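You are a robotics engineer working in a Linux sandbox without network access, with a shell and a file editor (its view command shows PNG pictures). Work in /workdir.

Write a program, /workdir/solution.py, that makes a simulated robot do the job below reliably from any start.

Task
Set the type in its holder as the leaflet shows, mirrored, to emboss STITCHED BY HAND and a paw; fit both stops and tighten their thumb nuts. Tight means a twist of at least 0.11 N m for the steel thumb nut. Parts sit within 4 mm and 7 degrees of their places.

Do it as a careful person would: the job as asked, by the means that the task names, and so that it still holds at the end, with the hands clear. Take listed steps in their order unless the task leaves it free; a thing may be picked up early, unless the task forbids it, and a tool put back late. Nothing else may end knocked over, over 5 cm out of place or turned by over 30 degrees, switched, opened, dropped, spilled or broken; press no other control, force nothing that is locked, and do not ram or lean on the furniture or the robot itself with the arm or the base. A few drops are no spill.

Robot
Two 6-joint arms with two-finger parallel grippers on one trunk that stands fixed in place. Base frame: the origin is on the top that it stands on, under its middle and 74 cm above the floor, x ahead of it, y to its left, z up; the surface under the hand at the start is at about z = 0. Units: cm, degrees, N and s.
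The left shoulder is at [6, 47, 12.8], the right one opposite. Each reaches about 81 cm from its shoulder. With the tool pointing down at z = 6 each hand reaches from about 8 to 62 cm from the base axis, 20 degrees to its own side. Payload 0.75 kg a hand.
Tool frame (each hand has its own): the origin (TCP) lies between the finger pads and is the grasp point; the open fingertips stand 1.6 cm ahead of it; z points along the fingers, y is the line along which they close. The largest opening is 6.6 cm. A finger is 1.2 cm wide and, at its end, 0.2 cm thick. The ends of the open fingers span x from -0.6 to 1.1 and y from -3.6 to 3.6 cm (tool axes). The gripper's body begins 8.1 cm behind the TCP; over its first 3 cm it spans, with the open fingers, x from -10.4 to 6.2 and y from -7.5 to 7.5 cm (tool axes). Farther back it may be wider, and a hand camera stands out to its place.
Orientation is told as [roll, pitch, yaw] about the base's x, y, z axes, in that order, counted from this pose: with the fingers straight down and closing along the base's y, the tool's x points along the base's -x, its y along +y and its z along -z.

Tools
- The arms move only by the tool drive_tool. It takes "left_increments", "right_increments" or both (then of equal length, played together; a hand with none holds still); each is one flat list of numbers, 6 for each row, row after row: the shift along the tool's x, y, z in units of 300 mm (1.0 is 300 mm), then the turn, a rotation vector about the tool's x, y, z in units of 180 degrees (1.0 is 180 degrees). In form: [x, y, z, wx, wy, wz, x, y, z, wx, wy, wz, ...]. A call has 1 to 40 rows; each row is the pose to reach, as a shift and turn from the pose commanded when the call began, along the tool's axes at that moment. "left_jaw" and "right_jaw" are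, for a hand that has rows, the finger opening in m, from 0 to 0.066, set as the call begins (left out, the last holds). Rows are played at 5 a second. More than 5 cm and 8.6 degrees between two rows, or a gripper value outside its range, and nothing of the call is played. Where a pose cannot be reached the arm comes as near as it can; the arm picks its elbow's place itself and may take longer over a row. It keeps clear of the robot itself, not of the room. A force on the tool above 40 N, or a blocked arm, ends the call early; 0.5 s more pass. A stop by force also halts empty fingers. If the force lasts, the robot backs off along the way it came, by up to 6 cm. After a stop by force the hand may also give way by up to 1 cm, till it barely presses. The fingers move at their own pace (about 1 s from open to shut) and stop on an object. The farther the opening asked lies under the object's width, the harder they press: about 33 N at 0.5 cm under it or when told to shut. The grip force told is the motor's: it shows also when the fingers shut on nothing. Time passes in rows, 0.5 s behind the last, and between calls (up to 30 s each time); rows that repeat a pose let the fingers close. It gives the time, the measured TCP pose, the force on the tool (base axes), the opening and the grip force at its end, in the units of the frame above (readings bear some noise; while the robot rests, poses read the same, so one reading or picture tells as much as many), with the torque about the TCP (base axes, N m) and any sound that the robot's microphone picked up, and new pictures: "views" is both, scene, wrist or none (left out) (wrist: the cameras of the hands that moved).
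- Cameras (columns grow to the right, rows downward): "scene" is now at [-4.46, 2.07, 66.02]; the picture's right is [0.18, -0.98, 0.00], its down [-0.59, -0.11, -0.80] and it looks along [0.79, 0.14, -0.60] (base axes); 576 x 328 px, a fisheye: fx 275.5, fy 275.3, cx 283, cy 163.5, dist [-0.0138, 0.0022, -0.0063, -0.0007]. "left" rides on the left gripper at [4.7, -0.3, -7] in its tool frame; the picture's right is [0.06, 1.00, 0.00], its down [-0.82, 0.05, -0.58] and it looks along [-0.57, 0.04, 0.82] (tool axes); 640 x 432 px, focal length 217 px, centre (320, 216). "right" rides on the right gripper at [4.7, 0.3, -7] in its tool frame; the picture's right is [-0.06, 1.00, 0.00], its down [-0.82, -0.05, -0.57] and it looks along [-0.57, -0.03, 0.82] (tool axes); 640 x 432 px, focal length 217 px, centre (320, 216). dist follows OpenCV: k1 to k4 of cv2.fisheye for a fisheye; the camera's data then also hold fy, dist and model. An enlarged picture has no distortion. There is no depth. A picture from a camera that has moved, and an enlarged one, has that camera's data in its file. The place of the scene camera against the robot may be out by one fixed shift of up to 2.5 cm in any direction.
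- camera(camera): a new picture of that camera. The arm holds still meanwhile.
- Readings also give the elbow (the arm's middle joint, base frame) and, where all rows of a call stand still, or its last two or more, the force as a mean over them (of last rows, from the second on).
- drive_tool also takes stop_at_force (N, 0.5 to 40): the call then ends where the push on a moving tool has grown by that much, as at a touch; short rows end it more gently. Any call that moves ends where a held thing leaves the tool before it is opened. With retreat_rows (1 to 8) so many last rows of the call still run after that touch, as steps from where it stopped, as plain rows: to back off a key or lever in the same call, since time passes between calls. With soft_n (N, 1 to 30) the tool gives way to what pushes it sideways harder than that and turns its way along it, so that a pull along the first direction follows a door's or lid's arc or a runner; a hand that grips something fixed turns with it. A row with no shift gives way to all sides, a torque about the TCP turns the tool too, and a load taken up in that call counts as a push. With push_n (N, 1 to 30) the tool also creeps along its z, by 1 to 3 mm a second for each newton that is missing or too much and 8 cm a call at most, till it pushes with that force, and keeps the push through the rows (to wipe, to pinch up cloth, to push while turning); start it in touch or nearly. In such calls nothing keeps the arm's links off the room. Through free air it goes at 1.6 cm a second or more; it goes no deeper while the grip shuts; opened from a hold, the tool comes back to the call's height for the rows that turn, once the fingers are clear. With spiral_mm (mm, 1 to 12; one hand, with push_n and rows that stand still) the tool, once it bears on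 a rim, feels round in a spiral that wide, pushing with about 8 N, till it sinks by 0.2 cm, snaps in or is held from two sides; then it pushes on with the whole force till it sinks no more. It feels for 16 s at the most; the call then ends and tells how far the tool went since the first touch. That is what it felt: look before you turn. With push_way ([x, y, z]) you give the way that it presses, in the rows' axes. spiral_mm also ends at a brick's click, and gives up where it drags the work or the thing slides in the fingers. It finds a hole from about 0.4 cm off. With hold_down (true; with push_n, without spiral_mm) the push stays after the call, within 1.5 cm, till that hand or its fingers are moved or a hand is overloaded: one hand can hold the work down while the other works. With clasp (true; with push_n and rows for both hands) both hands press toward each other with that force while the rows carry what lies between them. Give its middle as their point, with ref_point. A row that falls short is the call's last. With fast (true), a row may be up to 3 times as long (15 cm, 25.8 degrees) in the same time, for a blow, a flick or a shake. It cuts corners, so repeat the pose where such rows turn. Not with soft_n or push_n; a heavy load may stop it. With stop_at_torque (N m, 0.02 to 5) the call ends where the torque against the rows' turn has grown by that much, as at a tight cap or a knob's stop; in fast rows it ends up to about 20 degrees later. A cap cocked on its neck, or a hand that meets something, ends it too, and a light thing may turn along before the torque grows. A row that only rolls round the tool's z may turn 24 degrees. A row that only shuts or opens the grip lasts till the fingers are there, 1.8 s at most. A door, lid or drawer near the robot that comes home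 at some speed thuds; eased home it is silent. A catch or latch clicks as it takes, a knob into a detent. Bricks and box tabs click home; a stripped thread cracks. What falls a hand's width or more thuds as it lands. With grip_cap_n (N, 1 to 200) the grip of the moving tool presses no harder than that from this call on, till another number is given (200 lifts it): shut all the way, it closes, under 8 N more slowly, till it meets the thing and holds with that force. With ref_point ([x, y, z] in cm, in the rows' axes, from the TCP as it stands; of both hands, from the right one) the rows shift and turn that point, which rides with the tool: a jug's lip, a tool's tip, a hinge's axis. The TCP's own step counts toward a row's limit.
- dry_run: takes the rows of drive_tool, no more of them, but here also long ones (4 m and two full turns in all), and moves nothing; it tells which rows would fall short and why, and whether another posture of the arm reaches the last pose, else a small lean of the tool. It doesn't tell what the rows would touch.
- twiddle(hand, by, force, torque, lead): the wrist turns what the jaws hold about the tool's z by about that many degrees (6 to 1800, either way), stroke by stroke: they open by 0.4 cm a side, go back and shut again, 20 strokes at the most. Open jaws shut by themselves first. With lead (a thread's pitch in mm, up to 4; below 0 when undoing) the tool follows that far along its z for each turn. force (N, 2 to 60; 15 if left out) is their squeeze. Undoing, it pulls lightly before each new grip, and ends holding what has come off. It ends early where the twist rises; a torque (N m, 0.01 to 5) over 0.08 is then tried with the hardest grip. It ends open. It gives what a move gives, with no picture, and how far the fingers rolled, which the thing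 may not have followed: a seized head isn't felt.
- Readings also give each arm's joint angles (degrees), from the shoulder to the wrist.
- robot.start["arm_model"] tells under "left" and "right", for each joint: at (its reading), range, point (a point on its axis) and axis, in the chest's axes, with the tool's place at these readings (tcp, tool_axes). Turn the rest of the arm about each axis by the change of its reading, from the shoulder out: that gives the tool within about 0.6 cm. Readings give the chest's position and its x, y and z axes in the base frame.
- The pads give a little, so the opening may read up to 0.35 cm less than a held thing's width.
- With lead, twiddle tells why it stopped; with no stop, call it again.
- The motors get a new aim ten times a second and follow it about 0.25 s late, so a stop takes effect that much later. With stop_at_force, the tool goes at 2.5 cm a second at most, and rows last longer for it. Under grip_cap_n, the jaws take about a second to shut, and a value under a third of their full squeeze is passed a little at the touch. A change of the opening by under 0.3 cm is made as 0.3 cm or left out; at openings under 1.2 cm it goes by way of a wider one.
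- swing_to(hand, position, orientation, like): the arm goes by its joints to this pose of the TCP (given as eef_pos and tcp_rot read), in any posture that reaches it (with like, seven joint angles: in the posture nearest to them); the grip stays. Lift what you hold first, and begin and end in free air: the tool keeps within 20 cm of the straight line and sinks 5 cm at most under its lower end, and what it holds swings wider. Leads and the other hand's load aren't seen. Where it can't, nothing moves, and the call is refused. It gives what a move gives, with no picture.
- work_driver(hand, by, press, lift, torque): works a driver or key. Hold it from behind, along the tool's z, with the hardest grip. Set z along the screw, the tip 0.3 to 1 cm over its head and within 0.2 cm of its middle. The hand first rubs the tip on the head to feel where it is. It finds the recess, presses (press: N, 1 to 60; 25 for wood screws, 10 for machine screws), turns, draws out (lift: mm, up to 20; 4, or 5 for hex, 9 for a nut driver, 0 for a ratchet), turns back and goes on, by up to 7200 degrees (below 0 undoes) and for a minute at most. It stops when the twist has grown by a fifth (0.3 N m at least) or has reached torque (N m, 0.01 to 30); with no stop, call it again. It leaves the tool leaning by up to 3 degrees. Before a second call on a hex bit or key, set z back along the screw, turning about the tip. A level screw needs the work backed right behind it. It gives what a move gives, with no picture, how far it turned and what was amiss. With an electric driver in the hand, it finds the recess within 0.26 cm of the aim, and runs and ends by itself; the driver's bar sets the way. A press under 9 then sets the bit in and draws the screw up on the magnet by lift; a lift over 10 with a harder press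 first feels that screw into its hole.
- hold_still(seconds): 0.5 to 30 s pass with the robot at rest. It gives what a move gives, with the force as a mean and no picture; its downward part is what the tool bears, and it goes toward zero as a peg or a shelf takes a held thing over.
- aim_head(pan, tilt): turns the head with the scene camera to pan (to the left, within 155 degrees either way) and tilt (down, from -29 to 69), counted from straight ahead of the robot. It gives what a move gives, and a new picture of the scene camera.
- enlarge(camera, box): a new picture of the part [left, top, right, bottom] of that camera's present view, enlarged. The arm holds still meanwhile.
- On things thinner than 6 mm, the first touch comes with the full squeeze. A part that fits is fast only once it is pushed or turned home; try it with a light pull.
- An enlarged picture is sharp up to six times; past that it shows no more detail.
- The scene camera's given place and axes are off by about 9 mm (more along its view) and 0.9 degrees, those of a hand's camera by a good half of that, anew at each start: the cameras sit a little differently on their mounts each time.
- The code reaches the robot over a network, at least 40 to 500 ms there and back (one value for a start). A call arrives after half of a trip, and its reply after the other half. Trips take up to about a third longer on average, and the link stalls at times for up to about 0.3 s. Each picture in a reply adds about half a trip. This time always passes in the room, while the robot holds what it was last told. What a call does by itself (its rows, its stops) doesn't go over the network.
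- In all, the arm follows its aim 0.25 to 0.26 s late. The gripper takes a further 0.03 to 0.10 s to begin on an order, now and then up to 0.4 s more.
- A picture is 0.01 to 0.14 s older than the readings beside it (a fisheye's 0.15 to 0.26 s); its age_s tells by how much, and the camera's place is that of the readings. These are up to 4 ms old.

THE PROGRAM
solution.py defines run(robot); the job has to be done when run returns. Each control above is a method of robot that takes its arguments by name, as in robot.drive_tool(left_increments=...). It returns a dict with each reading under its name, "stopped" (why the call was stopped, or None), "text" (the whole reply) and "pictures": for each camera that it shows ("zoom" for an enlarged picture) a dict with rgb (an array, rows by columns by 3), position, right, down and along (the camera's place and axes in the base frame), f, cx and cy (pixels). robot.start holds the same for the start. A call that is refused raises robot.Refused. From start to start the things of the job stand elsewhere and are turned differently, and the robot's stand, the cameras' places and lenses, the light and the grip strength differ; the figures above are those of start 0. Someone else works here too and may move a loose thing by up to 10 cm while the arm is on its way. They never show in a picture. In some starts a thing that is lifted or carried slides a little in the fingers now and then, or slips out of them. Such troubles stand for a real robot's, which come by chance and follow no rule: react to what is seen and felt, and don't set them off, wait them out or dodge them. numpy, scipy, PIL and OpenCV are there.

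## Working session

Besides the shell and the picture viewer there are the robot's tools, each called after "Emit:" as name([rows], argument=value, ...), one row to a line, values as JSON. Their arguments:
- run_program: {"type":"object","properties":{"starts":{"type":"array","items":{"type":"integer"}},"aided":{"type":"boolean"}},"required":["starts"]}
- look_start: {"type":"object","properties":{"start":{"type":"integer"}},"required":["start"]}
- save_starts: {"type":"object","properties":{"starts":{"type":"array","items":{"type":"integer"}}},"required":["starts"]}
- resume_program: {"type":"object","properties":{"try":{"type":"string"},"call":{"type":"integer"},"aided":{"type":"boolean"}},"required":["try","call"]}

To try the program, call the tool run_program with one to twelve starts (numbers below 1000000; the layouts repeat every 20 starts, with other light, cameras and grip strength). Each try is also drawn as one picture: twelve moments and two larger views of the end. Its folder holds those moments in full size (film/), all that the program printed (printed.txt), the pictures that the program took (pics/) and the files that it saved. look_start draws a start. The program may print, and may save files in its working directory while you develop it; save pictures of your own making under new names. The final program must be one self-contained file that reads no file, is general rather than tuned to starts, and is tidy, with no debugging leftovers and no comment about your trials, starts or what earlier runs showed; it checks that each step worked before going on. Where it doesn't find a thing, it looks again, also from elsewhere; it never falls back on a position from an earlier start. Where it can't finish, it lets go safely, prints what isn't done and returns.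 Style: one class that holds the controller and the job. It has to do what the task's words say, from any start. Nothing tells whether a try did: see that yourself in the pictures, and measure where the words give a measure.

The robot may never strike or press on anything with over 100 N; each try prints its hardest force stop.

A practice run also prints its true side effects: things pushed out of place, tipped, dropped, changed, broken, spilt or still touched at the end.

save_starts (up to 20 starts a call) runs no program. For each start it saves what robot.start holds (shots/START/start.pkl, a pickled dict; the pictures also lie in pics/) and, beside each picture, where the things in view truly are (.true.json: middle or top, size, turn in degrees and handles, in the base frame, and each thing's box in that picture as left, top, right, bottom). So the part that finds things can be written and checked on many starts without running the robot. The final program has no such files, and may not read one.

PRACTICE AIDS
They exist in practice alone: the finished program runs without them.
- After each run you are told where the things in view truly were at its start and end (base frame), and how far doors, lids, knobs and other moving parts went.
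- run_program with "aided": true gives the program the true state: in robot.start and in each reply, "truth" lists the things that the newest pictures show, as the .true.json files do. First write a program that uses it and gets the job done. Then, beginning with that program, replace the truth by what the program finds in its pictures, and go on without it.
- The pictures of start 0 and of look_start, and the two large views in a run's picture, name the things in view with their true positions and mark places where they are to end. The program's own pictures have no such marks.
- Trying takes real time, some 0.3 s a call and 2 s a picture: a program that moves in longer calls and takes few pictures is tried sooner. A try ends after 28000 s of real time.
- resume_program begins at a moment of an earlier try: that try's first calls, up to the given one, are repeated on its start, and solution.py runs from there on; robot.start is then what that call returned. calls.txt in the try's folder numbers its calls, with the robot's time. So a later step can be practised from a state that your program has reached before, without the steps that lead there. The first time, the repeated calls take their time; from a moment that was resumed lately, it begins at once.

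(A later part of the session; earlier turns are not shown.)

```bash
cd /workdir && cat src/g_handle.py
```

```text
    # ------------------------------------------------------------ going and looking

    def park(self, arm):
        goal = shift(26, 38 * arm.side, 22) @ DOWN
        if distance(self.tool(arm)[:, 3], goal[:, 3]) > 3 or self.tool(arm)[2, 3] < 18:
            self.travel(arm, goal)

    def travel(self, arm, goal, jaw=None):
        """Go to a pose at a safe height, turning clear of the leaflet, the trunk and the other arm."""
        if arm is not self.busy:
            self.park(self.busy)
            self.busy = arm
        high = [self.above(arm, self.tool(arm)), self.above(arm, goal)]
        inner = [shift(np.clip(end[0, 3], 19, 41) - end[0, 3]) @ end for end in high]
        if np.linalg.norm(untwist(inverse(high[0]) @ high[1])[3:]) < .3:
            inner = []
        path = [self.tool(arm)]
        for step in [high[0], *inner, high[1]]:
            new = all(abs(step - end).max() > .2 for end in (path[-1], goal))
            if new and (step is high[0] or self.posture(arm, step) is not None):
                path.append(step)
        self.move(arm, *path[1:], goal, jaw=jaw)

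    def visit(self, point, height):
        """Bring the nearer arm's camera over a point, each time from a slightly different side."""
        arm = self.nearer_arm(point)
        self.travel(arm, self.overlook(arm, point, height, self.random.uniform(-20, 20), 2), 6.6)
        return arm

    def look_round(self, point):
        """Search the surroundings of a point for parts that have fallen or been moved."""
        point = np.r_[point[:2], 1]
        arm = self.visit(point, 27)
        self.leads += self.scan(arm, self.close_up(arm, point, 32), point, 16)

    def inspect(self, point, known=None):
        """Look at a point and its neighbours from near by; return the part that lies there, or None."""
        arm = self.visit(point, 15)
        part = self.examine(arm, point)
        if known is not None and (part is None or part.score < min(known.score, .8)):
            found = self.refit(arm, known, known.pose)
            if found.cover > (.45 if part is None else part.score):
                part = Record(**{**vars(known), 'pose': found.pose})
        if part is not None:
            self.note(part)
        self.forget(known)
        self.scan(arm, self.close_up(arm, point, 22), point, 7)
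        if part is None:
            return None
        part = min(self.parts, key=lambda other: distance(centre(other), centre(part)))
        if part.kind == 'space':
            find_foot(self.close_up(arm, centre(part), 4), part, self.covers(arm, centre(part)))
        elif part.kind in PLAIN:
            if known is not None and known.kind in GLYPHS:
                turns = [part.pose @ spun(part.kind, 'x', angle) for angle in range(0, 360, 90)]
                part.pose = max(turns, key=lambda where: where[:3, 2] @ known.pose[:3, 2])
            self.find_face(arm, part)
        part.pose = grounded(part)
        return part

    def search_holder(self):
        """Look over the holder from three sides for a stray nut, whose steel does not stand out there."""
        middle = carry(self.holder, (-3, 0, 2))
        for arm, back in ((self.nearer_arm(middle), 2), *product(self.arms, [12])):
            self.travel(arm, self.overlook(arm, middle, 16, self.random.uniform(-20, 20), back), 6.6)
            self.see_holder(arm)
            for point in carry(self.holder, box((STUD, -2, 2.5, 7), (2.2, -2.2), (2.4,))):
                found = nut_by_edges(self.close_up(arm, point, 7), point, self.in_hand(arm) + self.nuts())
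                if found is not None:
                    self.note(Record(kind='nut', pose=found.pose, rests=False, score=found.cover))
                    return

    def refit(self, arm, part, guess):
        """Measure anew the pose of a loose part that is known to within some mm."""
        return fit(self.close_up(arm, centre(part), 6), PARTS[part.kind], guess,
                   spread(.3, .2, 1 if part.rests else 4, 4, guess), self.covers(arm, centre(part)), .6, 60)

    def find_face(self, arm, part):
        """Look at a lying piece of type from its sides until its letter shows."""
        turns = [part.pose @ spun(part.kind, 'x', angle) for angle in (0, 180, 90, 270)]
        turns = [where for where in turns if lean(where) > 35]
        unseen = []
        for where in sorted(turns, key=lambda where: lean(where) > 125):
            yaw = np.degrees(np.arctan2(-where[1, 2], -where[0, 2]))
            hands = [shift(*centre(part)[:2], CRUISE) @ turn('z', yaw + aside) @ shift(-8) @ DOWN
                     for aside in (0, 20, -20)]
            hands = [hand for hand in hands if self.reaches(arm, hand) and self.clearance(hand, 6.6) > 1]
            if lean(where) > 125 or not hands:
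                unseen.append(where)
                continue
            self.travel(arm, hands[0])
            letter = read_side(self.close_up(arm, centre(part), 6), where, self.covers(arm, centre(part)))
            if letter is not None:
                part.kind, part.pose, part.score = letter.kind, letter.pose, letter.score
                return
        part.pose = unseen[0] if unseen else part.pose

    def see_load(self, arm):
        """Measure how the load sits in the fingers."""
        hand, load = self.tool(arm), arm.load
        shape, guess = PARTS[load.kind], hand @ inverse(load.grip)
        if not self.holds(arm):
            raise RuntimeError('the %s has slipped out of the fingers' % load.kind)
        view = self.close_up(arm, carry(guess, shape.middle), shape.size.max() + 2)
        lever = np.kron(np.eye(2), load.grip[:3, :3])
        lever[:3, 3:] = np.cross(carry(load.grip, (.25, 0, TIP)), load.grip[:3, :3].T).T
        covers = self.in_hand(arm)[:1] + around(self.pieces() + [(HOLDER, self.holder)], guess[:, 3], 4)
        for doubt in (1, 3):
            prior = lever @ np.diag([.2 * doubt, .05, .2 * doubt, .02, .06 * doubt, .01]) ** 2 @ lever.T
            found = fit(view, shape, guess, prior, covers, .35 * doubt, 40 * doubt)
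            if found.cover > .5:
                load.grip = inverse(found.pose) @ hand
                return
        raise RuntimeError('the %s is not to be seen in the fingers' % load.kind)

    def see_holder(self, arm):
        """Measure where the holder is for this arm in its present posture."""
        view, shape = self.picture(arm), self.lettered()
        covers = self.in_hand(arm) + around(self.pieces(), self.holder[:, 3], 12)
        for slides in ((0,), (0, -1.2, 1.2)):
            found = search(view, shape, [level(self.holder) @ shift(x) for x in slides],
                           spread(.25, .25, .8, 1), covers, .5, 60)
            if found.cover > .48:
                break
        if found.cover < .42:
            raise RuntimeError('the holder is not where it was')
        self.holder = found.pose

    def see_fitted(self, arm, place):
        """Measure how a part sits in the holder: its offset from its place, or None if it is not seen."""
        self.see_holder(arm)
        shape, guess, prior = PARTS[place.kind], place.pose, spread(.2, .1, 1.5, 2)
        if place.kind == 'nut':
            guess, prior = shift(z=(place.found - guess)[2, 3]) @ guess, spread(.04, .3, 1, 1)
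        point = carry(self.holder @ guess, shape.middle)
        found = fit(self.close_up(arm, point, shape.size.max() + 5), shape, self.holder @ guess, prior,
                    self.covers(arm, point), .5, 60)
        if found.cover < .43:
            return None
        place.found = inverse(self.holder) @ found.pose
        return inverse(place.pose) @ place.found

    # ------------------------------------------------------------ handling

    @staticmethod
    def holds(arm):
        return arm.load is not None and arm.gap > girth(arm.load.kind, arm.load.grip) - .55

    def fetch(self, part, plan):
        """Take a part, aiming anew from just above it, and see how it sits in the fingers."""
        arm = plan.arm
        self.travel(arm, shift(z=3.2) @ plan.pose @ plan.grip, max(plan.opening, 4.2))
        found = self.refit(arm, part, plan.pose)
        self.forget(part)
        if found.cover < .45:
            raise RuntimeError('the %s is not where it was' % part.kind)
        hand = (level(found.pose, found.pose[2, 3]) if lean(plan.pose) < 4 else found.pose) @ plan.grip
        self.failed_grips.append(hand)
        self.move(arm, shift(z=2.4) @ hand, jaw=plan.opening)
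        self.move(arm, hand, pace=1.2)
        if self.settle(arm, hand, (.15, .15, .2))[2] > .5:
            raise RuntimeError('the fingers do not get down round the %s' % part.kind)
        self.set_jaw(arm, 0)
        if not -.55 < arm.gap - girth(part.kind, plan.grip) < .3:
            raise RuntimeError('the fingers did not close on the %s' % part.kind)
        self.failed_grips.pop()
        arm.load = Record(kind=part.kind, grip=plan.grip, origin=hand)
        self.move(arm, self.above(arm, hand), pace=2.5)
        self.see_load(arm)

    def let_go(self, arm):
        """Open the fingers a little and rise; return the pose in which the load was left."""
        hand = self.tool(arm)
        load, arm.load = arm.load, None
        self.set_jaw(arm, arm.gap + .9)
        self.move(arm, self.above(arm, hand), pace=2)
        return hand @ inverse(load.grip)

    def set_aside(self, arm, goal):
        """Set the load down on the bench."""
        kind = arm.load.kind
        self.travel(arm, shift(z=2.5) @ goal @ arm.load.grip)
        self.see_load(arm)
        self.move(arm, shift(z=.8) @ goal @ arm.load.grip, pace=1.5)
        self.move(arm, goal @ arm.load.grip, pace=.5, touching=True)
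        self.note(Record(kind=kind, pose=self.let_go(arm), rests=True, score=1.))

    def put_back(self, arm):
        """Return the load to where it was taken."""
        origin = arm.load.origin
        self.travel(arm, shift(z=1.2) @ origin)
        self.move(arm, shift(z=.1) @ origin, pace=.5, touching=True)
        self.let_go(arm)

    # ------------------------------------------------------------ setting type and stops

    def over(self, arm, place, *offset):
        """The pose of the hand that holds the load at this offset from its place."""
        return self.holder @ place.pose @ shift(*offset) @ arm.load.grip

    def gauge(self, arm, place):
        """Measure the load and the holder; return how far the load is from its place."""
        self.see_load(arm)
        self.see_holder(arm)
        return (inverse(self.holder @ place.pose) @ self.tool(arm) @ inverse(arm.load.grip))[:3, 3]

    def insert(self, arm, place, aside, rim, stages):
        """Line the load up over a rim and lower it in, anew for as long as it catches.

        Each stage is a height to aim for and a height that the load has to get below.
        """
        def sinks(aim, limit):
            for lower in (0, .25):
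                self.move(arm, self.over(arm, place, x, y, aim - lower), pace=.35, touching=True)
                off = self.gauge(arm, place)
                if not limit < off[2] < rim - .2:
                    break
            return off[2] < limit and (place.kind != 'nut' or np.hypot(*off[:2]) < .18)

        play = .25 if place.kind in WIDTHS else .06
        for attempt in range(6):
            x, y = self.random.normal((aside, 0), .02 * attempt)
            self.travel(arm, self.over(arm, place, x, y, rim + 2.8))
            for step, height in enumerate([1.8] + [.5] * 6):
                miss = self.gauge(arm, place) - (x, y, 0)
                if step > 1 and abs(miss[0]) < play and abs(miss[1]) < .06:
                    break
                self.move(arm, self.over(arm, place, x, y, rim + height), pace=1.2)
            if all(sinks(*stage) for stage in stages):
                return
            if lean(arm.load.grip @ DOWN) > 12:
                break
        raise RuntimeError('the %s does not go into its place' % place.kind)

    def set_type(self, arm, place):
        """Lower a piece of type into its channel and slide it up to its neighbour."""
        self.insert(arm, place, -.45, RAIL_TOP - BED, [(.03, .38)])
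        for beyond in (.08, .2, .35, .5):
            self.move(arm, self.over(arm, place, beyond, 0, .03), pace=.2, touching=True)
            if self.gauge(arm, place)[0] > -.12:
                break
        self.leave(arm, place)

    def set_stop(self, arm, place):
        """Thread a stop on its stud."""
        self.insert(arm, place, -.02, STUD_TOP - BED, [(1.35, 1.65), (.03, .4)])
        self.leave(arm, place)

    def leave(self, arm, place):
        """Let go of a part in its place and check that it stays there."""
        self.let_go(arm)
        place.found = place.pose
        if not self.seated(arm, place, .25):
            self.reopen(place)
            raise RuntimeError('the %s does not sit in its place' % place.kind)
        place.found, place.done = place.pose, True

    def seated(self, arm, place, gap):
        """Whether a part is seen in its place, with no more than this gap to its neighbour."""
        offset = self.see_fitted(arm, place)
        return (offset is not None and offset[0, 3] > -gap and abs(offset[:3, 3]).max() < .4
                and lean(offset) < 6 and (place.kind == 'nut' or abs(heading(offset)) < 6))

    def reopen(self, place):
        """Count a part in the holder as loose again, and those that follow it in its row."""
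        for other in self.places:
            x, y = (other.pose - place.pose)[:2, 3]
            if other.found is not None and x <= 0 and y == 0:
                where = self.holder @ other.found
                self.parts.append(Record(kind=other.kind, pose=where, rests=True, score=1.))
                other.found, other.done = None, False

    # ------------------------------------------------------------ the nuts

    def set_nut(self, arm, place):
        """Put a nut on its stud and give it a first turn."""
        grips = [twin @ arm.load.grip for twin in twins('nut')]
        postures = [self.posture(arm, self.holder @ place.pose @ grip, .8) for grip in grips]
        arm.load.grip = grips[np.argmin([np.inf if q is None else arm.sense * q[5] for q in postures])]
        self.insert(arm, place, 0, STUD_TOP - BED - STOP_TOP, [(.5, .81)])
        self.roll(arm, 2 * ROLL)
        place.found = inverse(self.holder) @ self.let_go(arm)

    def tighten(self, place):
        """Turn a started nut down stroke by stroke, until it sits and has taken a twist well over TIGHT."""
        point = carry(self.holder, place.pose[:3, 3])
        arm = self.nearer_arm(point)
        hand = self.tool(arm)
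        if arm is not self.busy or distance(hand[:, 3], point) > 1 or hand[2, 3] < CRUISE - 2:
            self.travel(arm, self.above(arm, shift(*point) @ DOWN), 3.2)
        self.roll(arm, -2 * ROLL)
        friction, slips, idle = np.mean([self.roll(arm, 3) for _ in range(16)]), 0, []
        for _ in range(16):
            height = self.grip_nut(arm, place)
            if len(idle) > 4 and max(idle[-5:]) - height < .2:
                return self.take_off(arm, place, height < .3)
            taken = self.stroke(arm, friction, carry(self.holder @ place.pose, (0, 0, TIP + .12))[2])
            resists = taken > .85 * TIGHT
            idle = [] if resists else idle + [height]
            if resists and height > .42:
                self.roll(arm, -2 * ROLL)
            elif resists:
                place.twist, slips = max(place.twist, taken), slips + 1
            place.done = place.twist > 1.35 * TIGHT or slips > (2 if place.twist > TIGHT else 4)
            self.slacken(arm)
            self.set_jaw(arm, 3.2)
            self.move(arm, shift(z=1.5) @ self.tool(arm), pace=2)
            if place.done:
                return None
        raise RuntimeError('the nut does not get tight')

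    def take_off(self, arm, place, inverted):
        """Lay aside a nut that spins without catching; one that slid down the stud is upside down."""
        part = Record(kind='nut', pose=self.holder @ place.found @ spun('nut', 'x', 180 * inverted))
        grip = inverse(part.pose) @ self.tool(arm)
        rest = resting_poses('nut')[-1 if inverted else 0]
        goal = self.put_down(arm, part, grip, rest, self.free_spots(part))
        if goal is None:
            raise RuntimeError('there is no room to lay the nut aside')
        arm.load, place.found = Record(kind='nut', grip=grip, origin=goal @ grip), None
        self.move(arm, self.above(arm, self.tool(arm)), pace=.8)
        self.set_aside(arm, goal)
        raise RuntimeError('the nut does not catch on its stud')

    def grip_nut(self, arm, place):
        """Wind the raised hand back and take the nut on its axis; return the nut's height over its seat."""
        self.roll(arm, -2 * ROLL)
        offset = self.see_fitted(arm, place)
        if offset is None:
            raise RuntimeError('the nut is not to be seen on its stud')
        height = max(offset[2, 3], 0)
        hand = (shift(*carry(self.holder @ place.pose, (0, 0, height + .45 + TIP)))
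                @ level(pose(self.tool(arm)[:3, :3]) @ DOWN) @ DOWN @ shift(-.2 if place.twist else -.05))
        self.move(arm, shift(z=1.5) @ hand, hand, pace=1.2, jaw=3.2)
        self.settle(arm, hand, (.08, .08, .15))
        self.set_jaw(arm, 0)
        if not 1.5 < arm.gap < 2.3:
            raise RuntimeError('the fingers did not close on the nut')
        self.slacken(arm, .9)
        return height

    def stroke(self, arm, friction, floor):
        """Turn the nut in steps, in small ones where it resists; return the most twist that it took."""
        gap, twists, most = arm.gap, [0., 0.], 0.
        while (arm.sense * arm.aim[5] < ROLL - 1 and len(twists) < 32 and arm.gap > gap - .07
               and self.tool(arm)[2, 3] > floor and most < 1.7 * TIGHT
               and np.count_nonzero(np.array(twists) > .6 * TIGHT) < 8):
            twists.append(self.roll(arm, 3 if max(twists[-3:]) > .6 * TIGHT else 22) - friction)
            most = max(most, np.mean(twists[-3:]))
        return most

    # ------------------------------------------------------------ keeping the holder within reach

    def workable(self, holder, spare):
        """Whether the arms reach all open places with this much to spare, and have room to turn the nuts."""
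        wrists = [carry(raised(holder @ place.pose @ setting_grips(place.kind)[0]), (0, 0, -WRIST))
                  for place in self.places if not place.done]
        sweep = np.vstack([carry(holder, ring(STUD, y, 13, 11.5)) for y, _ in ROWS])
        return depth(*self.furniture[0], sweep) > 0 and all(
            np.linalg.norm(wrist - self.nearer_arm(wrist).points[1]) < STRETCH - spare for wrist in wrists)

    def draw_holder(self):
        """Draw the holder a little nearer by its middle rail."""
        self.draws += 1
        others = self.furniture + [(PARTS[part.kind], part.pose) for part in self.parts]
        steps = sorted(product(np.arange(-6, 6.1, .5), np.arange(-6, 6.1, .5), (0, 6, -6, 12, -12)),
                       key=lambda step: np.linalg.norm(np.divide(step, (1, 1, 8))))
        goals = (shift(x, y) @ level(self.holder) @ turn('z', yaw) for x, y, yaw in steps)
        goal = next((goal for goal in goals if self.workable(goal, 1.5) and all(
            separation(HOLDER, goal, *other) > .4 for other in around(others, goal[:, 3], 11))), None)
        grips = [shift(x, 0, BED + .25 + TIP) @ turn('z', yaw) @ DOWN
                 for x in (0, 2, -2, 4, 6, -3.8) for yaw in (0, 180)]
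        for grip, arm in product(grips, self.arms) if goal is not None else ():
            if (self.reaches(arm, self.holder @ grip) and self.reaches(arm, goal @ grip)
                    and self.clearance(self.holder @ grip, 3.4) > .1):
                self.travel(arm, raised(self.holder @ grip), 3.6)
                self.see_holder(arm)
                self.move(arm, self.holder @ grip, pace=1.2)
                self.set_jaw(arm, 0)
                self.move(arm, goal @ grip, pace=.4, touching=True)
                self.holder = level(self.tool(arm) @ inverse(grip))
                self.slacken(arm)
                self.set_jaw(arm, 3.4)
                self.move(arm, self.above(arm, self.tool(arm)), pace=2)
                self.spot_holder(arm)
                return
```

```bash
cd /workdir && cat src/h_job.py src/c_arm.py
```

```text
    # ------------------------------------------------------------ the job

    def prepare(self):
        """Calibrate both arms, and find the holder, the furniture and the parts."""
        self.sightings, self.parts, self.leads = [], [], []
        for arm in self.arms:
            arm.zero = np.zeros(6)
            self.swing(arm, self.posture(arm, shift(26, 38 * arm.side, 22) @ DOWN))
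        for arm in self.arms:
            self.travel(arm, shift(*self.random.normal((12, 20 * arm.side), .5), 13) @ DOWN)
            self.calibrate_mount(arm)
            self.spot_holder(arm)
            self.map_furniture([self.picture(arm)])
            self.calibrate_joints(arm)
        self.map_furniture([self.picture(arm, (320, 0), 2.3) for arm in self.stations(STATIONS)])
        self.survey(STATIONS)

    def stations(self, points):
        """Take each arm in turn to these points on its side of the bench."""
        for arm in sorted(self.arms, key=lambda arm: arm is not self.busy):
            for x, y in points:
                hand = shift(x, y * arm.side, 23) @ DOWN
                if self.posture(arm, hand, .5) is not None:
                    self.travel(arm, hand, 6.6)
                    yield arm

    def survey(self, points):
        for arm in self.stations(points):
            self.leads += self.scan(arm, self.picture(arm, (320, 0), 2.3))

    def seek(self, place):
        """Look for a missing part: near by at whatever was not made out, then over the whole bench."""
        self.leads = [point for point in self.leads
                      if all(distance(point, centre(part)) > 1.5 or part.score < .8 for part in self.parts)]
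        if self.leads:
            self.inspect(self.leads.pop())
            return
        for part in self.parts:
            part.score = min(part.score, .7)
        self.survey(self.random.normal(FURTHER_STATIONS, 1))
        if not any(part.kind == place.kind for part in self.parts):
            self.leads += [centre(part) for part in self.parts if part.score < .8]
            raise RuntimeError('the %s is not in sight' % place.kind)

    def advance(self, place):
        """Do the next thing that brings the right part nearer to a place."""
        def effort(part):
            far = self.nearer_arm(centre(part)) is not self.nearer_arm(carry(self.holder, place.pose[:3, 3]))
            return lean(part.pose) / 90 + .2 * far - part.score

        if place.found is not None:
            return self.tighten(place)
        strays = [part for part in self.parts if depth(HOLDER, self.holder, [(*centre(part)[:2], .4)]) < 0]
        strays.sort(key=lambda part: centre(part) @ self.holder[:3, 0])
        fitting = [part for part in self.parts if part.kind == place.kind]
        unread = [part for part in self.parts if part.kind in PLAIN and place.kind in WIDTHS]
        queue = strays + sorted(fitting or unread, key=effort)
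        if not queue:
            return self.seek(place)
        part = self.inspect(centre(queue[0]), queue[0])
        if part is None:
            return self.look_round(centre(queue[0]))
        if not strays and part.kind != place.kind and lean(part.pose) < 45:
            return None
        plan = self.plan(part, place if len(strays) < 2 else None)
        self.fetch(part, plan)
        if plan.goal is not None:
            return self.set_aside(plan.arm, plan.goal)
        return {'stop': self.set_stop, 'nut': self.set_nut}.get(place.kind, self.set_type)(plan.arm, place)

    def review(self):
        """Look at the filled places again; return those that are not right even at a second look."""
        wrong = []
        for place in [place for place in self.places if place.found is not None]:
            point, kept = carry(self.holder @ place.pose, PARTS[place.kind].middle), place.found
            for again in range(3):
                if again or distance(self.camera(self.busy)[:, 3], point) > 6:
                    self.visit(point, 15)
                if self.seated(self.busy, place, .4) or not place.done and place.found is not kept:
                    place.found = place.pose if place.done else place.found
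                    break
            else:
                wrong.append(place)
        return wrong

    def free_hand(self):
        """Get the working arm clear, and rid of its load; return the points where a part may now lie."""
        arm = self.busy
        points = [carry(self.tool(arm), (0, 0, TIP))]
        if not self.holds(arm):
            arm.load = None
            self.set_jaw(arm, np.clip(arm.gap + 1, 3.2, 6.6))
        self.regain(arm)
        if self.holds(arm):
            points = [carry(arm.load.origin, (0, 0, TIP))]
            self.put_back(arm)
        arm.load = None
        return points

    def recover(self):
        """After a setback, look again at the holder, at what is in it and at the scene of the trouble."""
        points = self.free_hand()
        self.spot_holder(self.busy)
        for point in points:
            self.look_round(point)
        self.mend()
        if self.places[-3].done and len(self.nuts()) < 2:
            self.search_holder()

    def mend(self):
        """Reopen the places that are not right, as far as no nut holds their row shut."""
        for place in self.review():
            nut = next(other for other in self.places[-2:] if other.pose[1, 3] == place.pose[1, 3])
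            if place is nut and not nut.done:
                nut.found = None
            elif nut.found is None and place.found is not None:
                self.reopen(place)

    def work(self):
        """Take the next step of the job."""
        place = next(place for place in self.places if not place.done)
        if place.kind == 'stop' and not self.proofread:
            self.mend()
            self.proofread = True
        elif self.draws < 5 and not self.workable(level(self.holder), .9):
            self.draw_holder()
        else:
            self.advance(place)

    def finish(self):
        """Let go of everything, look over the work once more and take the hands away."""
        self.free_hand()
        for place in self.review():
            place.done = False
        self.park(self.busy)

    def persist(self, step, times=3):
        """Try a step until it goes without a setback; tell whether it did."""
        for _ in range(times):
            try:
                step()
                return True
            except (RuntimeError, ValueError, IndexError, ArithmeticError, cv2.error,
                    self.robot.Refused) as setback:
                print('Setback:', setback)
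                self.setbacks += 1
        return False

    def run(self):
        """Fill the places in their order, starting over from what is seen after each setback."""
        if self.persist(self.prepare):
            for _ in range(400):
                if all(place.done for place in self.places) or self.setbacks > 24:
                    break
                if not self.persist(self.work, 1):
                    self.persist(self.recover)
            self.persist(self.finish)
        undone = [place.kind for place in self.places
                  if not place.done or place.kind == 'nut' and place.twist < TIGHT]
        print('Not done: ' + ', '.join(undone) if undone else 'The type is set and both nuts are tight.')


# ---------------------------------------------------------------- the robot at work

JOINTS = [0, 1, 3, 4, 5, 6]  # the readings of the six joints that move
CRUISE = 7.5                 # the height at which the hand travels
WRIST, STRETCH = 20, 60.45   # from the tool to the wrist, and from there to the shoulder at the most
ROLL = 168                   # how far the hand rolls each way
TIGHT = .11                  # N m
# Points on an arm's own side of the bench from which its camera looks for parts.
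STATIONS = ((30.5, 38), (43, 38), (42, 16), (30.5, 16))
FURTHER_STATIONS = ((17, 10), (19, 28), (32, 47), (45, 45), (45, 27), (33, 27), (39, 6), (28, 6))


def raised(hand):
    """A pose of the hand lifted to where a load passes over all the parts."""
    return shift(z=max(CRUISE - hand[2, 3], 0)) @ hand


class Typesetter:
    """The controller of both arms, what their cameras have seen, and the job."""

    def __init__(self, robot):
        self.robot = robot
        self.arms = [self.make_arm('left', 1), self.make_arm('right', -1)]
        self.take(robot.start)
        self.busy = self.arms[0]
        self.holder, self.places, self.proofread = None, layout(), False
        self.sightings, self.furniture, self.parts, self.leads = [], [], [], []
        self.failed_grips, self.draws, self.setbacks = [], 0, 0
        self.random = np.random.default_rng(0)

    # ------------------------------------------------------------ kinematics

    def make_arm(self, name, side):
        start = self.robot.start
        spec, picture = start['arm_model'][name], start['pictures'][name]
        chest = np.array(start['chest position'])
        axes = np.array(spec['axis'])[JOINTS]
        camera = Rotation.from_matrix(np.c_[picture['right'], picture['down'], picture['along']])
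        return Record(
            name=name, side=side, rest=np.array(spec['at'])[JOINTS],
            limits=np.array(spec['range'])[JOINTS].T,
            points=np.array(spec['point'])[JOINTS] + chest,
            axes=axes / np.linalg.norm(axes, axis=1)[:, None],
            tool=pose(Rotation.from_matrix(np.transpose(spec['tool_axes'])).as_matrix(),
                      spec['tcp'] + chest),
            lens=Record(f=picture['f'], centre=np.array([picture['cx'], picture['cy']]),
                        size=np.array(picture['rgb'].shape[1::-1])),
            mount=inverse(self.read_pose(start, name)) @ pose(camera.as_matrix(), picture['position']),
            sense=np.sign(axes[5] @ spec['tool_axes'][2]),
            zero=np.zeros(6), way=np.ones(6), bias=np.zeros(6), slack=np.ones(6),
            cast=np.zeros(2), aim=None, jaw=6.6, load=None)

    @staticmethod
    def read_pose(reply, name):
        rot = Rotation.from_euler('xyz', reply[name + '_tcp_rot'], degrees=True).as_matrix()
        return pose(rot, reply[name + '_eef_pos']) @ DOWN

    @staticmethod
    def forward(arm, angles):
        """The tool's pose at these joint angles, and its motion for a degree of each joint."""
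        chain, axes, points = np.eye(4), [], []
        for axis, point, angle in zip(arm.axes, arm.points, np.radians(angles - arm.rest)):
            axes.append(chain[:3, :3] @ axis)
            points.append(carry(chain, point))
            rot = cv2.Rodrigues(axis * angle)[0]
            chain = chain @ pose(rot, point - rot @ point)
        tool = chain @ arm.tool
        return tool, np.radians(np.c_[np.cross(axes, tool[:3, 3] - points), axes].T)

    def solve(self, arm, goal, angles):
        """Joint angles near the given ones that bring the tool to the goal, or None."""
        for _ in range(25):
            tool, motion = self.forward(arm, angles)
            miss = np.r_[goal[:3, 3] - tool[:3, 3], untwist(goal @ inverse(tool))[3:]]
            if np.abs(miss).max() < 2e-4:
                return angles
            step = np.linalg.lstsq(motion, miss, rcond=1e-9)[0]
            angles = angles + step * min(1, 20 / np.abs(step).max())
        return None

    def posture(self, arm, goal, margin=0.):
        """The elbow-up joint angles for a pose, or None; a margin of 1 keeps well inside the arm's range."""
        wrist = carry(goal, (0, 0, -WRIST)) - arm.points[1]
        if not 14 + margin < np.linalg.norm(wrist) < STRETCH - .6 * margin:
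            return None
        waist = -arm.side * np.degrees(np.arctan2(wrist[1], wrist[0]))
        roll = waist + arm.side * heading(goal @ DOWN)
        angles = self.solve(arm, goal, np.array([waist, 10, 90, 0, 80, roll]))
        if angles is None:
            return None
        angles[5] = (angles[5] - arm.zero[5] + 180) % 360 - 180 + arm.zero[5]
        room = np.minimum(angles - arm.zero - arm.limits[0], arm.limits[1] - angles + arm.zero)
        return angles if min(*room, angles[4] - 7) > 1 + 7 * margin else None

    @staticmethod
    def above(arm, hand):
        """The raised pose of a hand, drawn in as far as the arm's length needs."""
        wrist = carry(raised(hand), (0, 0, -WRIST)) - arm.points[1]
        share = np.sqrt(max((STRETCH - .1) ** 2 - wrist[2] ** 2, 0)) / np.hypot(*wrist[:2])
        return shift(*wrist[:2] * min(share - 1, 0)) @ raised(hand)

    def nearer_arm(self, point):
        return min(self.arms, key=lambda arm: distance(arm.points[1], point))

    def take(self, reply):
        """Note where a reply says that the arms are."""
        for arm in self.arms:
            rounded = np.array(reply[arm.name + '_joint angles'])[JOINTS]
            exact = self.solve(arm, self.read_pose(reply, arm.name), rounded)
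            arm.read = exact if exact is not None and np.abs(exact - rounded).max() < .5 else rounded
            arm.gap = reply[arm.name + '_finger_gap']
            arm.twist = -self.read_pose(reply, arm.name)[:3, 2] @ reply[arm.name + '_wrist_torque']
        return reply

    def tool(self, arm):
        return self.forward(arm, arm.read + arm.zero)[0]

    # ------------------------------------------------------------ motion

    def lag(self, arm, angles):
        """How far each joint rests from its command: sag under gravity, and friction's dead band."""
        tool = self.forward(arm, angles)[0]
        out = np.linalg.norm((carry(tool, (0, 0, -15)) - arm.points[1])[:2])
        sag = np.array([0, .029 * out, .3, 0, 0, 0])
        band = np.array([.18, .3 + .018 * out, .48, .2, .32, .2])
        return sag + arm.bias - arm.way * band * arm.slack

    def swing(self, arm, angles):
        """Go through free air by an absolute command, after which the commanded pose is known."""
        aim = angles - arm.zero
        goal = self.forward(arm, aim)[0] @ DOWN
        self.take(self.robot.swing_to(
            hand=arm.name, position=goal[:3, 3].tolist(), like=np.insert(aim, 2, 0).tolist(),
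            orientation=Rotation.from_matrix(goal[:3, :3]).as_euler('xyz', degrees=True).tolist()))
        arm.aim, arm.bias = aim, np.zeros(6)

    def line(self, arm, angles, goal, pace):
        """Joint angles, row by row, that ease the tool along a straight line to the goal."""
        end = self.posture(arm, goal)
        if end is None:
            raise RuntimeError('a pose is out of reach')
        start = self.forward(arm, angles)[0]
        length = max(np.linalg.norm(goal[:3, 3] - start[:3, 3]) / pace,
                     np.abs(end - angles).max() / (2 * pace + 2))
        count = int(np.ceil(length + min(length, 1)))
        steps = np.minimum(np.minimum(np.arange(count) + 1, count - np.arange(count)), 2)
        path = []
        for part in np.cumsum(steps)[:-1] / steps.sum():
            guess = angles + part * (end - angles)
            between = self.forward(arm, guess)[0]
            between[:3, 3] = start[:3, 3] + part * (goal[:3, 3] - start[:3, 3])
            exact = self.solve(arm, between, guess)
            path.append(guess if exact is None else exact)
        return path + [end]

    def move(self, arm, *goals, pace=3.8, jaw=None, touching=False):
        """Lead the tool through these poses, commanding each joint across its dead band."""
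        first = last = arm.read + arm.zero
        path = [first]
        for goal in goals:
            path += self.line(arm, path[-1], goal, pace)
        aims = [arm.aim]
        for angles in path[1:]:
            turning = np.abs(angles - last) > .04
            arm.way = np.where(turning, np.sign(angles - last), arm.way)
            last = np.where(turning, angles, last)
            aim = angles - arm.zero - self.lag(arm, angles)
            row = untwist(inverse(self.forward(arm, aims[-1])[0]) @ self.forward(arm, aim)[0])
            pieces = int(max(np.linalg.norm(row[:3]) / 4.8, np.linalg.norm(row[3:]) / .145)) + 1
            aims += list(np.linspace(aims[-1], aim, pieces + 1)[1:])
        self.play(arm, aims[1:], jaw)
        if not touching:
            miss = np.clip(arm.read + arm.zero - path[-1], -.6, .6) * (np.abs(path[-1] - first) > .25)
            arm.bias += .3 * miss
            arm.slack = np.clip(arm.slack - .1 * miss * arm.way, .5, 2.5)

    def settle(self, arm, goal, within):
        """Move to a pose again for as long as the hand rests farther from it than this; return its miss."""
        for _ in range(4):
            miss = (self.tool(arm) - goal)[:3, 3]
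            if (abs(miss) < within).all():
                break
            self.move(arm, goal, touching=miss[2] > .5)
        return (self.tool(arm) - goal)[:3, 3]

    def play(self, arm, aims, jaw=None):
        """Send joint commands as rows of the tool; after a stop the command is only roughly known."""
        if jaw is not None:
            arm.jaw = jaw
        for k in range(0, len(aims), 40):
            origin = inverse(self.forward(arm, arm.aim)[0])
            rows = [untwist(origin @ self.forward(arm, aim)[0]) / np.repeat([30, np.pi], 3)
                    for aim in aims[k:k + 40]]
            reply = self.take(self.robot.drive_tool(**{
                arm.name + '_increments': np.ravel(rows).tolist(), arm.name + '_jaw': arm.jaw / 100}))
            arm.aim = aims[k:k + 40][-1]
            if reply['stopped'] or np.abs(arm.aim - arm.read)[:5].max() > 12:
                arm.aim = arm.read.copy()
                raise RuntimeError(reply['stopped'] or 'the %s arm does not follow' % arm.name)

    def set_jaw(self, arm, opening):
        self.play(arm, [arm.aim], opening)

    # ------------------------------------------------------------ pictures

    def camera(self, arm):
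        return self.tool(arm) @ arm.mount

    def picture(self, arm, middle=None, zoom=1.):
        """A picture of the hand's camera, enlarged round a pixel if one is given."""
        if middle is None or zoom < 1.15:
            taken = self.robot.camera(camera=arm.name)['pictures'][arm.name]
        else:
            half = arm.lens.size / 2 / min(zoom, 6)
            middle = np.clip(middle, half, arm.lens.size - half)
            taken = self.robot.enlarge(
                camera=arm.name, box=[int(round(v)) for v in (*(middle - half), *(middle + half))])
            taken = taken['pictures']['zoom']
        return Record(rgb=taken['rgb'], f=taken['f'], centre=np.array([taken['cx'], taken['cy']]),
                      camera=self.camera(arm), cast=arm.cast, blurred={})

    def close_up(self, arm, point, span):
        """A picture that shows about `span` cm round a point."""
        local = carry(inverse(self.camera(arm)), point)
        pixels = span * arm.lens.f * np.linalg.norm(local) / local[2] ** 2
        return self.picture(arm, project(arm.lens, local), arm.lens.size[1] / pixels)

    def overlook(self, arm, point, height, yaw=0., back=0.):
        """A reachable tool pose whose camera sees the point from this height, clear of the fingers."""
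        inward = (arm.points[1] - point) * [1, 1, 0]
        inward /= np.linalg.norm(inward)
        for extra, aside in product((*range(0, 30, 3), -5, -10), (0, 60, -60)):
            eye = point + [0, 0, height] + (back + extra) * inward
            hand = turn('z', yaw + aside) @ DOWN
            ray, want = hand[:3, :3] @ [-.17, 0, .985], (point - eye) / np.linalg.norm(point - eye)
            hand = twist(np.r_[0, 0, 0, np.cross(ray, want)]) @ hand
            hand[:3, 3] = eye - hand[:3, :3] @ arm.mount[:3, 3]
            if self.posture(arm, hand, .5) is not None and self.clearance(hand, 6.6) > 1:
                return hand
        raise RuntimeError('there is no way to look at %s' % np.round(point))

    def roll(self, arm, degrees):
        """Turn the hand clockwise about its own axis, as far as the wrist allows; return the twist read."""
        end = np.r_[arm.aim[:5], np.clip(arm.aim[5] + arm.sense * degrees, -ROLL, ROLL)]
        count = int(abs(end - arm.aim)[5] / 23) + 1
        self.play(arm, list(np.linspace(arm.aim, end, count + 1)[1:]))
        return arm.twist

    def slacken(self, arm, sinking=0.):
        """Command the middle of each joint's dead band, or for a sinking hand the edge of the shoulder's."""
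        arm.way = np.array([0, sinking, 0, 0, 0, 0])
        self.play(arm, [arm.read - self.lag(arm, arm.read + arm.zero)])

    def regain(self, arm):
        """Rise from wherever a stop has left the hand, and command it absolutely again."""
        for _ in range(3):
            with suppress(RuntimeError, self.robot.Refused):
                self.move(arm, self.above(arm, shift(z=.5) @ self.tool(arm)), pace=2, touching=True)
                break
        self.swing(arm, arm.read + arm.zero - self.lag(arm, arm.read + arm.zero))
```

```bash
cd /workdir && grep -n "does not go" runs/025_start128/trace.txt | head -3; awk '/== advance/{n++} {print}' runs/025_start128/trace.txt | grep -n "" | sed -n '1,5p'; L=$(grep -n "does not go" runs/025_start128/trace.txt | head -1 | cut -d: -f1); sed -n "$((L-130)),$((L+5))p" runs/025_start128/trace.txt | cut -c1-190
```

```text
430:1425  1756 Setback: the nut does not go into its place
496:1585  1878 Setback: the nut does not go into its place
557:1733  1990 Setback: the nut does not go into its place
1:  17    17   spot [35.54  5.01] -4 
2:  46    65   spot [35.99  5.38] -2 [2.13 0.55 0.   0.   0.   2.67]
3:  79   118   examine [41.58 30.84  1.4 ] T 1.10 lean 0 rests 1 [41.02 31.03  1.92]
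4:  80   118   examine [29.62 23.79  1.4 ] N 1.10 lean 0 rests 1 [29.84 23.47  1.98]
5:  81   118   examine [40.61 38.35  1.4 ] T 1.11 lean 0 rests 1 [40.21 37.83  1.92]
 940  1244 == advance paw
 942  1251   examine [28.47 36.98  1.97] paw 1.05 lean 1 rests 1 [28.45 37.05  1.89]
 943  1251  inspect paw -> paw 1.05 lean 1 [28.45 37.05  1.91]
 943  1251  plan left tilt 2 room 0.36 open 3.2 goal None cpu 0.3
 953  1266   gauge paw [-0.67  0.28  3.01]
 956  1268   gauge paw [-0.54  0.05  2.36]
 959  1269   gauge paw [-0.49  0.01  1.27]
 962  1272   gauge paw [-0.44  0.    0.02]
 964  1274   load [ 0.01  0.01  0.02  0.08  0.23 -0.04] c0.53 gap 1.91
 965  1274   gauge paw [ 0.03 -0.01  0.04]
 969  1277  fitted paw [ 0.02 -0.    0.02  0.05 -0.03 -0.23] c0.60
 973  1289  fitted S [-0.02  0.04  0.05  1.28  0.16  0.12] c0.75
 975  1289  fitted T [-0.01  0.04  0.04  0.98  0.03 -0.01] c0.51
 977  1289  fitted I [-0.    0.03  0.07  0.43  0.14 -0.02] c0.50
 979  1289  fitted T [-0.02  0.04  0.07  1.19  0.62 -0.11] c0.51
 981  1289  fitted C [-0.02  0.02  0.09 -0.24  0.9   0.21] c0.60
 983  1289  fitted H [-0.02  0.01  0.07 -0.62  1.09 -0.03] c0.67
 986  1297  fitted E [-0.09 -0.03  0.01 -0.5  -0.72 -0.  ] c0.68
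 988  1297  fitted D [ 0.05  0.01  0.01  0.73 -0.9  -0.35] c0.69
 991  1302  fitted B [-0.01 -0.03  0.05 -0.24  0.04 -0.01] c0.70
 993  1302  fitted Y [ 0.01 -0.03  0.01 -0.33 -0.33 -0.  ] c0.71
 995  1302  fitted space [-0.    0.02  0.01 -0.48 -0.06 -0.05] c0.96
 997  1302  fitted H [ 0.01  0.03  0.08 -0.17  0.29 -0.11] c0.62
 999  1302  fitted A [-0.04  0.03  0.08  0.98  1.31 -0.12] c0.61
1001  1302  fitted N [-0.02 -0.01  0.04 -0.01  0.72 -0.09] c0.60
1004  1310  fitted D [ 0.02  0.04  0.08 -0.08 -0.42  0.05] c0.61
1006  1310  fitted paw [ 0.02 -0.02  0.03 -0.45 -0.26 -0.06] c0.62
1006  1310 review wrong []
1006  1310 == advance stop
1008  1314   examine [45.28 23.75  1.56] stop 1.02 lean 3 rests 1 [45.44 23.52  1.47]
1009  1314  inspect stop -> stop 1.02 lean 3 [45.44 23.52  1.33]
1009  1314  plan left tilt 3 room 0.31 open 3.1 goal None cpu 0.3
1019  1333   gauge stop [0.04 0.07 4.7 ]
1022  1335   gauge stop [-0.11  0.11  3.4 ]
1025  1337   gauge stop [-0.16  0.04  2.26]
1028  1338   holder [-0.12  0.17 -0.36 -1.04 -0.05  0.  ] c0.72 z -0.27 lean 0.5
1028  1338   gauge stop [ 0.09 -0.27  2.78]
1031  1340   holder [ 0.14 -0.15  0.28  1.25 -0.07 -0.  ] c0.68 z 0.01 lean 1.4
1031  1340   gauge stop [-0.16  0.19  2.15]
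1034  1342   gauge stop [0.02 0.   2.5 ]
1037  1344   gauge stop [-0.13  0.11  1.26]
1040  1346   gauge stop [-0.02  0.05  0.23]
1044  1350  fitted stop [ 0.02  0.03  0.14 -0.14 -0.05  0.23] c0.83
1044  1350 == advance stop
1047  1355   examine [ 37.41 -27.1    1.6 ] stop 0.98 lean 0 rests 1 [ 37.58 -27.03   1.65]
1048  1355  inspect stop -> stop 0.98 lean 0 [ 37.58 -27.03   1.65]
1048  1355  plan right tilt 0 room 0.36 open 3.1 goal None cpu 0.4
1058  1370   gauge stop [-0.1  -0.47  4.05]
1061  1372   gauge stop [0.08 0.01 3.79]
1064  1374   gauge stop [0.14 0.05 2.45]
1067  1376   gauge stop [-0.05  0.04  2.33]
1070  1378   gauge stop [0.04 0.05 1.22]
1073  1380   gauge stop [0.08 0.02 0.1 ]
1077  1383  fitted stop [ 0.06  0.03  0.06  0.1  -0.4   0.1 ] c0.90
1077  1383 == advance nut
1079  1389   examine [ 46.58 -26.85   1.24] nut 0.77 lean 41 rests 0 [ 46.87 -26.74   1.27]
1082  1389   examine [ 47.18 -26.81   1.4 ] nut 0.77 lean 41 rests 0 [ 46.82 -26.76   1.24]
1082  1389  inspect nut -> nut 0.77 lean 41 [ 46.87 -26.74   1.04]
1082  1389  plan right tilt 26 room 0.36 open 3.2 goal [18. -6.  0.] lean 0 cpu 0.7
1096  1421 == advance nut
1098  1423   examine [18.04 -5.99  0.63] nut 1.02 lean 1 rests 1 [17.95 -6.07  0.63]
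1099  1423  inspect nut -> nut 1.02 lean 1 [17.95 -6.07  0.58]
1099  1423  plan left tilt 1 room 0.34 open 3.2 goal None cpu 0.4
1107  1437   load [-0.11  0.    0.2   0.23  0.31 -0.07] c0.67 gap 1.88
1110  1440   gauge nut [0.02 0.31 3.23]
1113  1441   gauge nut [ 0.07 -0.02  3.01]
1116  1443   gauge nut [ 0.09 -0.02  1.62]
1119  1445   gauge nut [0.01 0.01 1.42]
1122  1447   gauge nut [-0.02  0.03  0.68]
1125  1454 == advance nut
1145  1474  fitted nut [-0.08 -0.06  0.58  0.25  0.1   0.14] c0.80
1147  1477   settle 1 [0.11 0.11 0.07] [-0.02  0.    0.12]
1165  1494   stroke 0.046 fr 0.021 grip 34 gap 1.85 [28.24  8.36  4.55] over 1.04 [-0.05 -0.02 -0.12] 6 7 7 4 -1 0 2 -3 5 4 -2 4 6 2 6 2
1171  1500  fitted nut [-0.05 -0.02  0.44 -0.05  0.17 -0.12] c0.77
1190  1519   stroke 0.033 fr 0.021 grip 34 gap 1.88 [28.19  8.44  4.2 ] over 0.71 [-0.04  0.04 -0.09] 7 7 -2 2 4 5 -2 6 5 2 0 -1 6 6 3 6
1196  1526  fitted nut [-0.05 -0.03  0.35  0.17  0.02 -0.12] c0.74
1217  1547   stroke 0.038 fr 0.021 grip 33 gap 1.88 [28.17  8.59  4.21] over 0.71 [-0.07  0.07 -0.14] 5 10 .3 .4 .4 -2 4 0 -1 3 1 4 -1 -3 5 3 4 4
1223  1554  fitted nut [-0.04 -0.04  0.27  0.11  0.2   0.16] c0.76
1242  1573   stroke 0.040 fr 0.021 grip 33 gap 1.85 [28.18  8.64  4.09] over 0.59 [-0.08  0.05 -0.09] 3 4 6 4 3 3 1 1 1 1 3 4 1 8 4 6
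1248  1580  fitted nut [-0.05 -0.04  0.18  0.18  0.16 -0.09] c0.76
1269  1601   stroke 0.050 fr 0.021 grip 34 gap 1.88 [28.12  8.79  3.88] over 0.38 [-0.04  0.13 -0.11] 7 4 2 10 .2 .8 .7 1 4 5 3 6 2 -3 3 3 4 5
1275  1608  fitted nut [-0.04 -0.03  0.07 -0.13  0.03 -0.12] c0.75
1293  1626   stroke 0.232 fr 0.021 grip 33 gap 1.88 [28.1   8.95  3.76] over 0.23 [ 0.06 -0.15 -0.04] 6 8 8 -3 8 2 11 .3 .0 .1 14 .15 .20 .27 .29
1296  1629 == advance nut
1298  1635   examine [47.4  32.64  0.94] nut 0.85 lean 90 rests 1 [47.6  32.64  0.8 ]
1299  1635  inspect nut -> nut 0.85 lean 90 [47.6  32.64  1.01]
1299  1635  plan left tilt 0 room 0.36 open 3.2 goal [40.56 32.    1.81] lean 90 cpu 1.0
1312  1654 == advance nut
1314  1655   examine [40.02 31.94  1.76] nut 0.65 lean 89 rests 1 [39.93 31.96  1.85]
1317  1655   examine [40.01 31.95  1.4 ] nut 0.65 lean 89 rests 1 [39.89 31.96  1.85]
1317  1655  inspect nut -> nut 0.65 lean 90 [39.89 31.96  1.81]
1317  1655  plan left tilt 43 room 0.36 open 3.2 goal [40.  32.   0.8] lean 0 cpu 0.3
1331  1688 == advance nut
1333  1692   examine [40.04 31.91  1.46] nut 0.90 lean 0 rests 1 [39.89 31.97  1.45]
1334  1692  inspect nut -> nut 0.90 lean 0 [39.89 31.97  1.37]
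1334  1692  plan left tilt 0 room 0.34 open 3.2 goal None cpu 0.3
1344  1704   holder [-0.07  0.28  0.07  1.36  0.27 -0.08] c0.56 z 0.09 lean 2.0
1344  1704   gauge nut [-0.07 -0.    3.5 ]
1347  1705   gauge nut [-0.2  -0.04  2.94]
1350  1707   gauge nut [-0.06  0.07  1.4 ]
1353  1709   gauge nut [ 0.   -0.    1.43]
1356  1711   holder [ 0.08  0.06 -0.05  0.06 -0.13 -0.37] c0.49 z -0.22 lean 1.1
1356  1711   gauge nut [-0.23 -0.21  0.68]
1359  1713   gauge nut [0.08 0.19 3.56]
1362  1715   gauge nut [-0.05 -0.01  2.75]
1365  1717   gauge nut [-0.01 -0.02  1.43]
1368  1719   gauge nut [-0.22 -0.13  0.63]
1371  1721   gauge nut [0.11 0.24 3.4 ]
1374  1723   gauge nut [0.09 0.07 2.88]
1377  1725   gauge nut [0.01 0.06 1.46]
1378  1727   touch: miss [ 0.03 -0.05  0.66] F [-0.3, -2.1, 17.1]
1380  1727   gauge nut [ 0.04 -0.02  1.19]
1383  1729   gauge nut [-0.04  0.1   3.55]
1386  1731   gauge nut [ 0.04 -0.04  2.83]
1389  1733   gauge nut [-0.1  -0.06  1.61]
1392  1734   gauge nut [ 0.06 -0.03  1.5 ]
1393  1736   touch: miss [ 0.09 -0.06  0.8 ] F [0.3, -1.5, 19.2]
1395  1736   gauge nut [ 0.13 -0.09  1.24]
1398  1739   gauge nut [-0.2   0.02  3.41]
1401  1740   gauge nut [-0.25 -0.11  2.96]
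1404  1742   gauge nut [-0.19 -0.23  1.59]
1407  1744   gauge nut [-0.05 -0.02  1.43]
1410  1746   gauge nut [-0.13 -0.11  1.46]
1413  1748   holder [ 0.03  0.08 -0.04  0.18  0.02  0.03] c0.49 z -0.18 lean 1.1
1413  1748   gauge nut [-0.24 -0.15  0.6 ]
1416  1750   gauge nut [0.17 0.1  3.72]
1419  1752   gauge nut [ 0.08 -0.05  2.82]
1422  1754   gauge nut [ 0.16 -0.04  1.5 ]
1423  1756   touch: miss [ 0.05 -0.1   0.71] F [0.1, -2.1, 17.1]
1425  1756   gauge nut [ 0.18 -0.11  1.26]
1425  1756 Setback: the nut does not go into its place
1434  1769   spot [35.03  5.99] -7 [-0.28 -0.14  0.2  -0.87  0.71  0.01]
1437  1774   examine [39.94 31.88  1.4 ] nut 0.85 lean 0 rests 1 [39.96 31.89  1.46]
1437  1774  look_round [39.98 31.95  1.28] leads 3
1440  1778  fitted S [-0.02 -0.05  0.02 -0.73  0.23 -0.1 ] c0.74
1442  1778  fitted T [ 0.    0.04  0.05  1.05 -0.23 -0.17] c0.52
```

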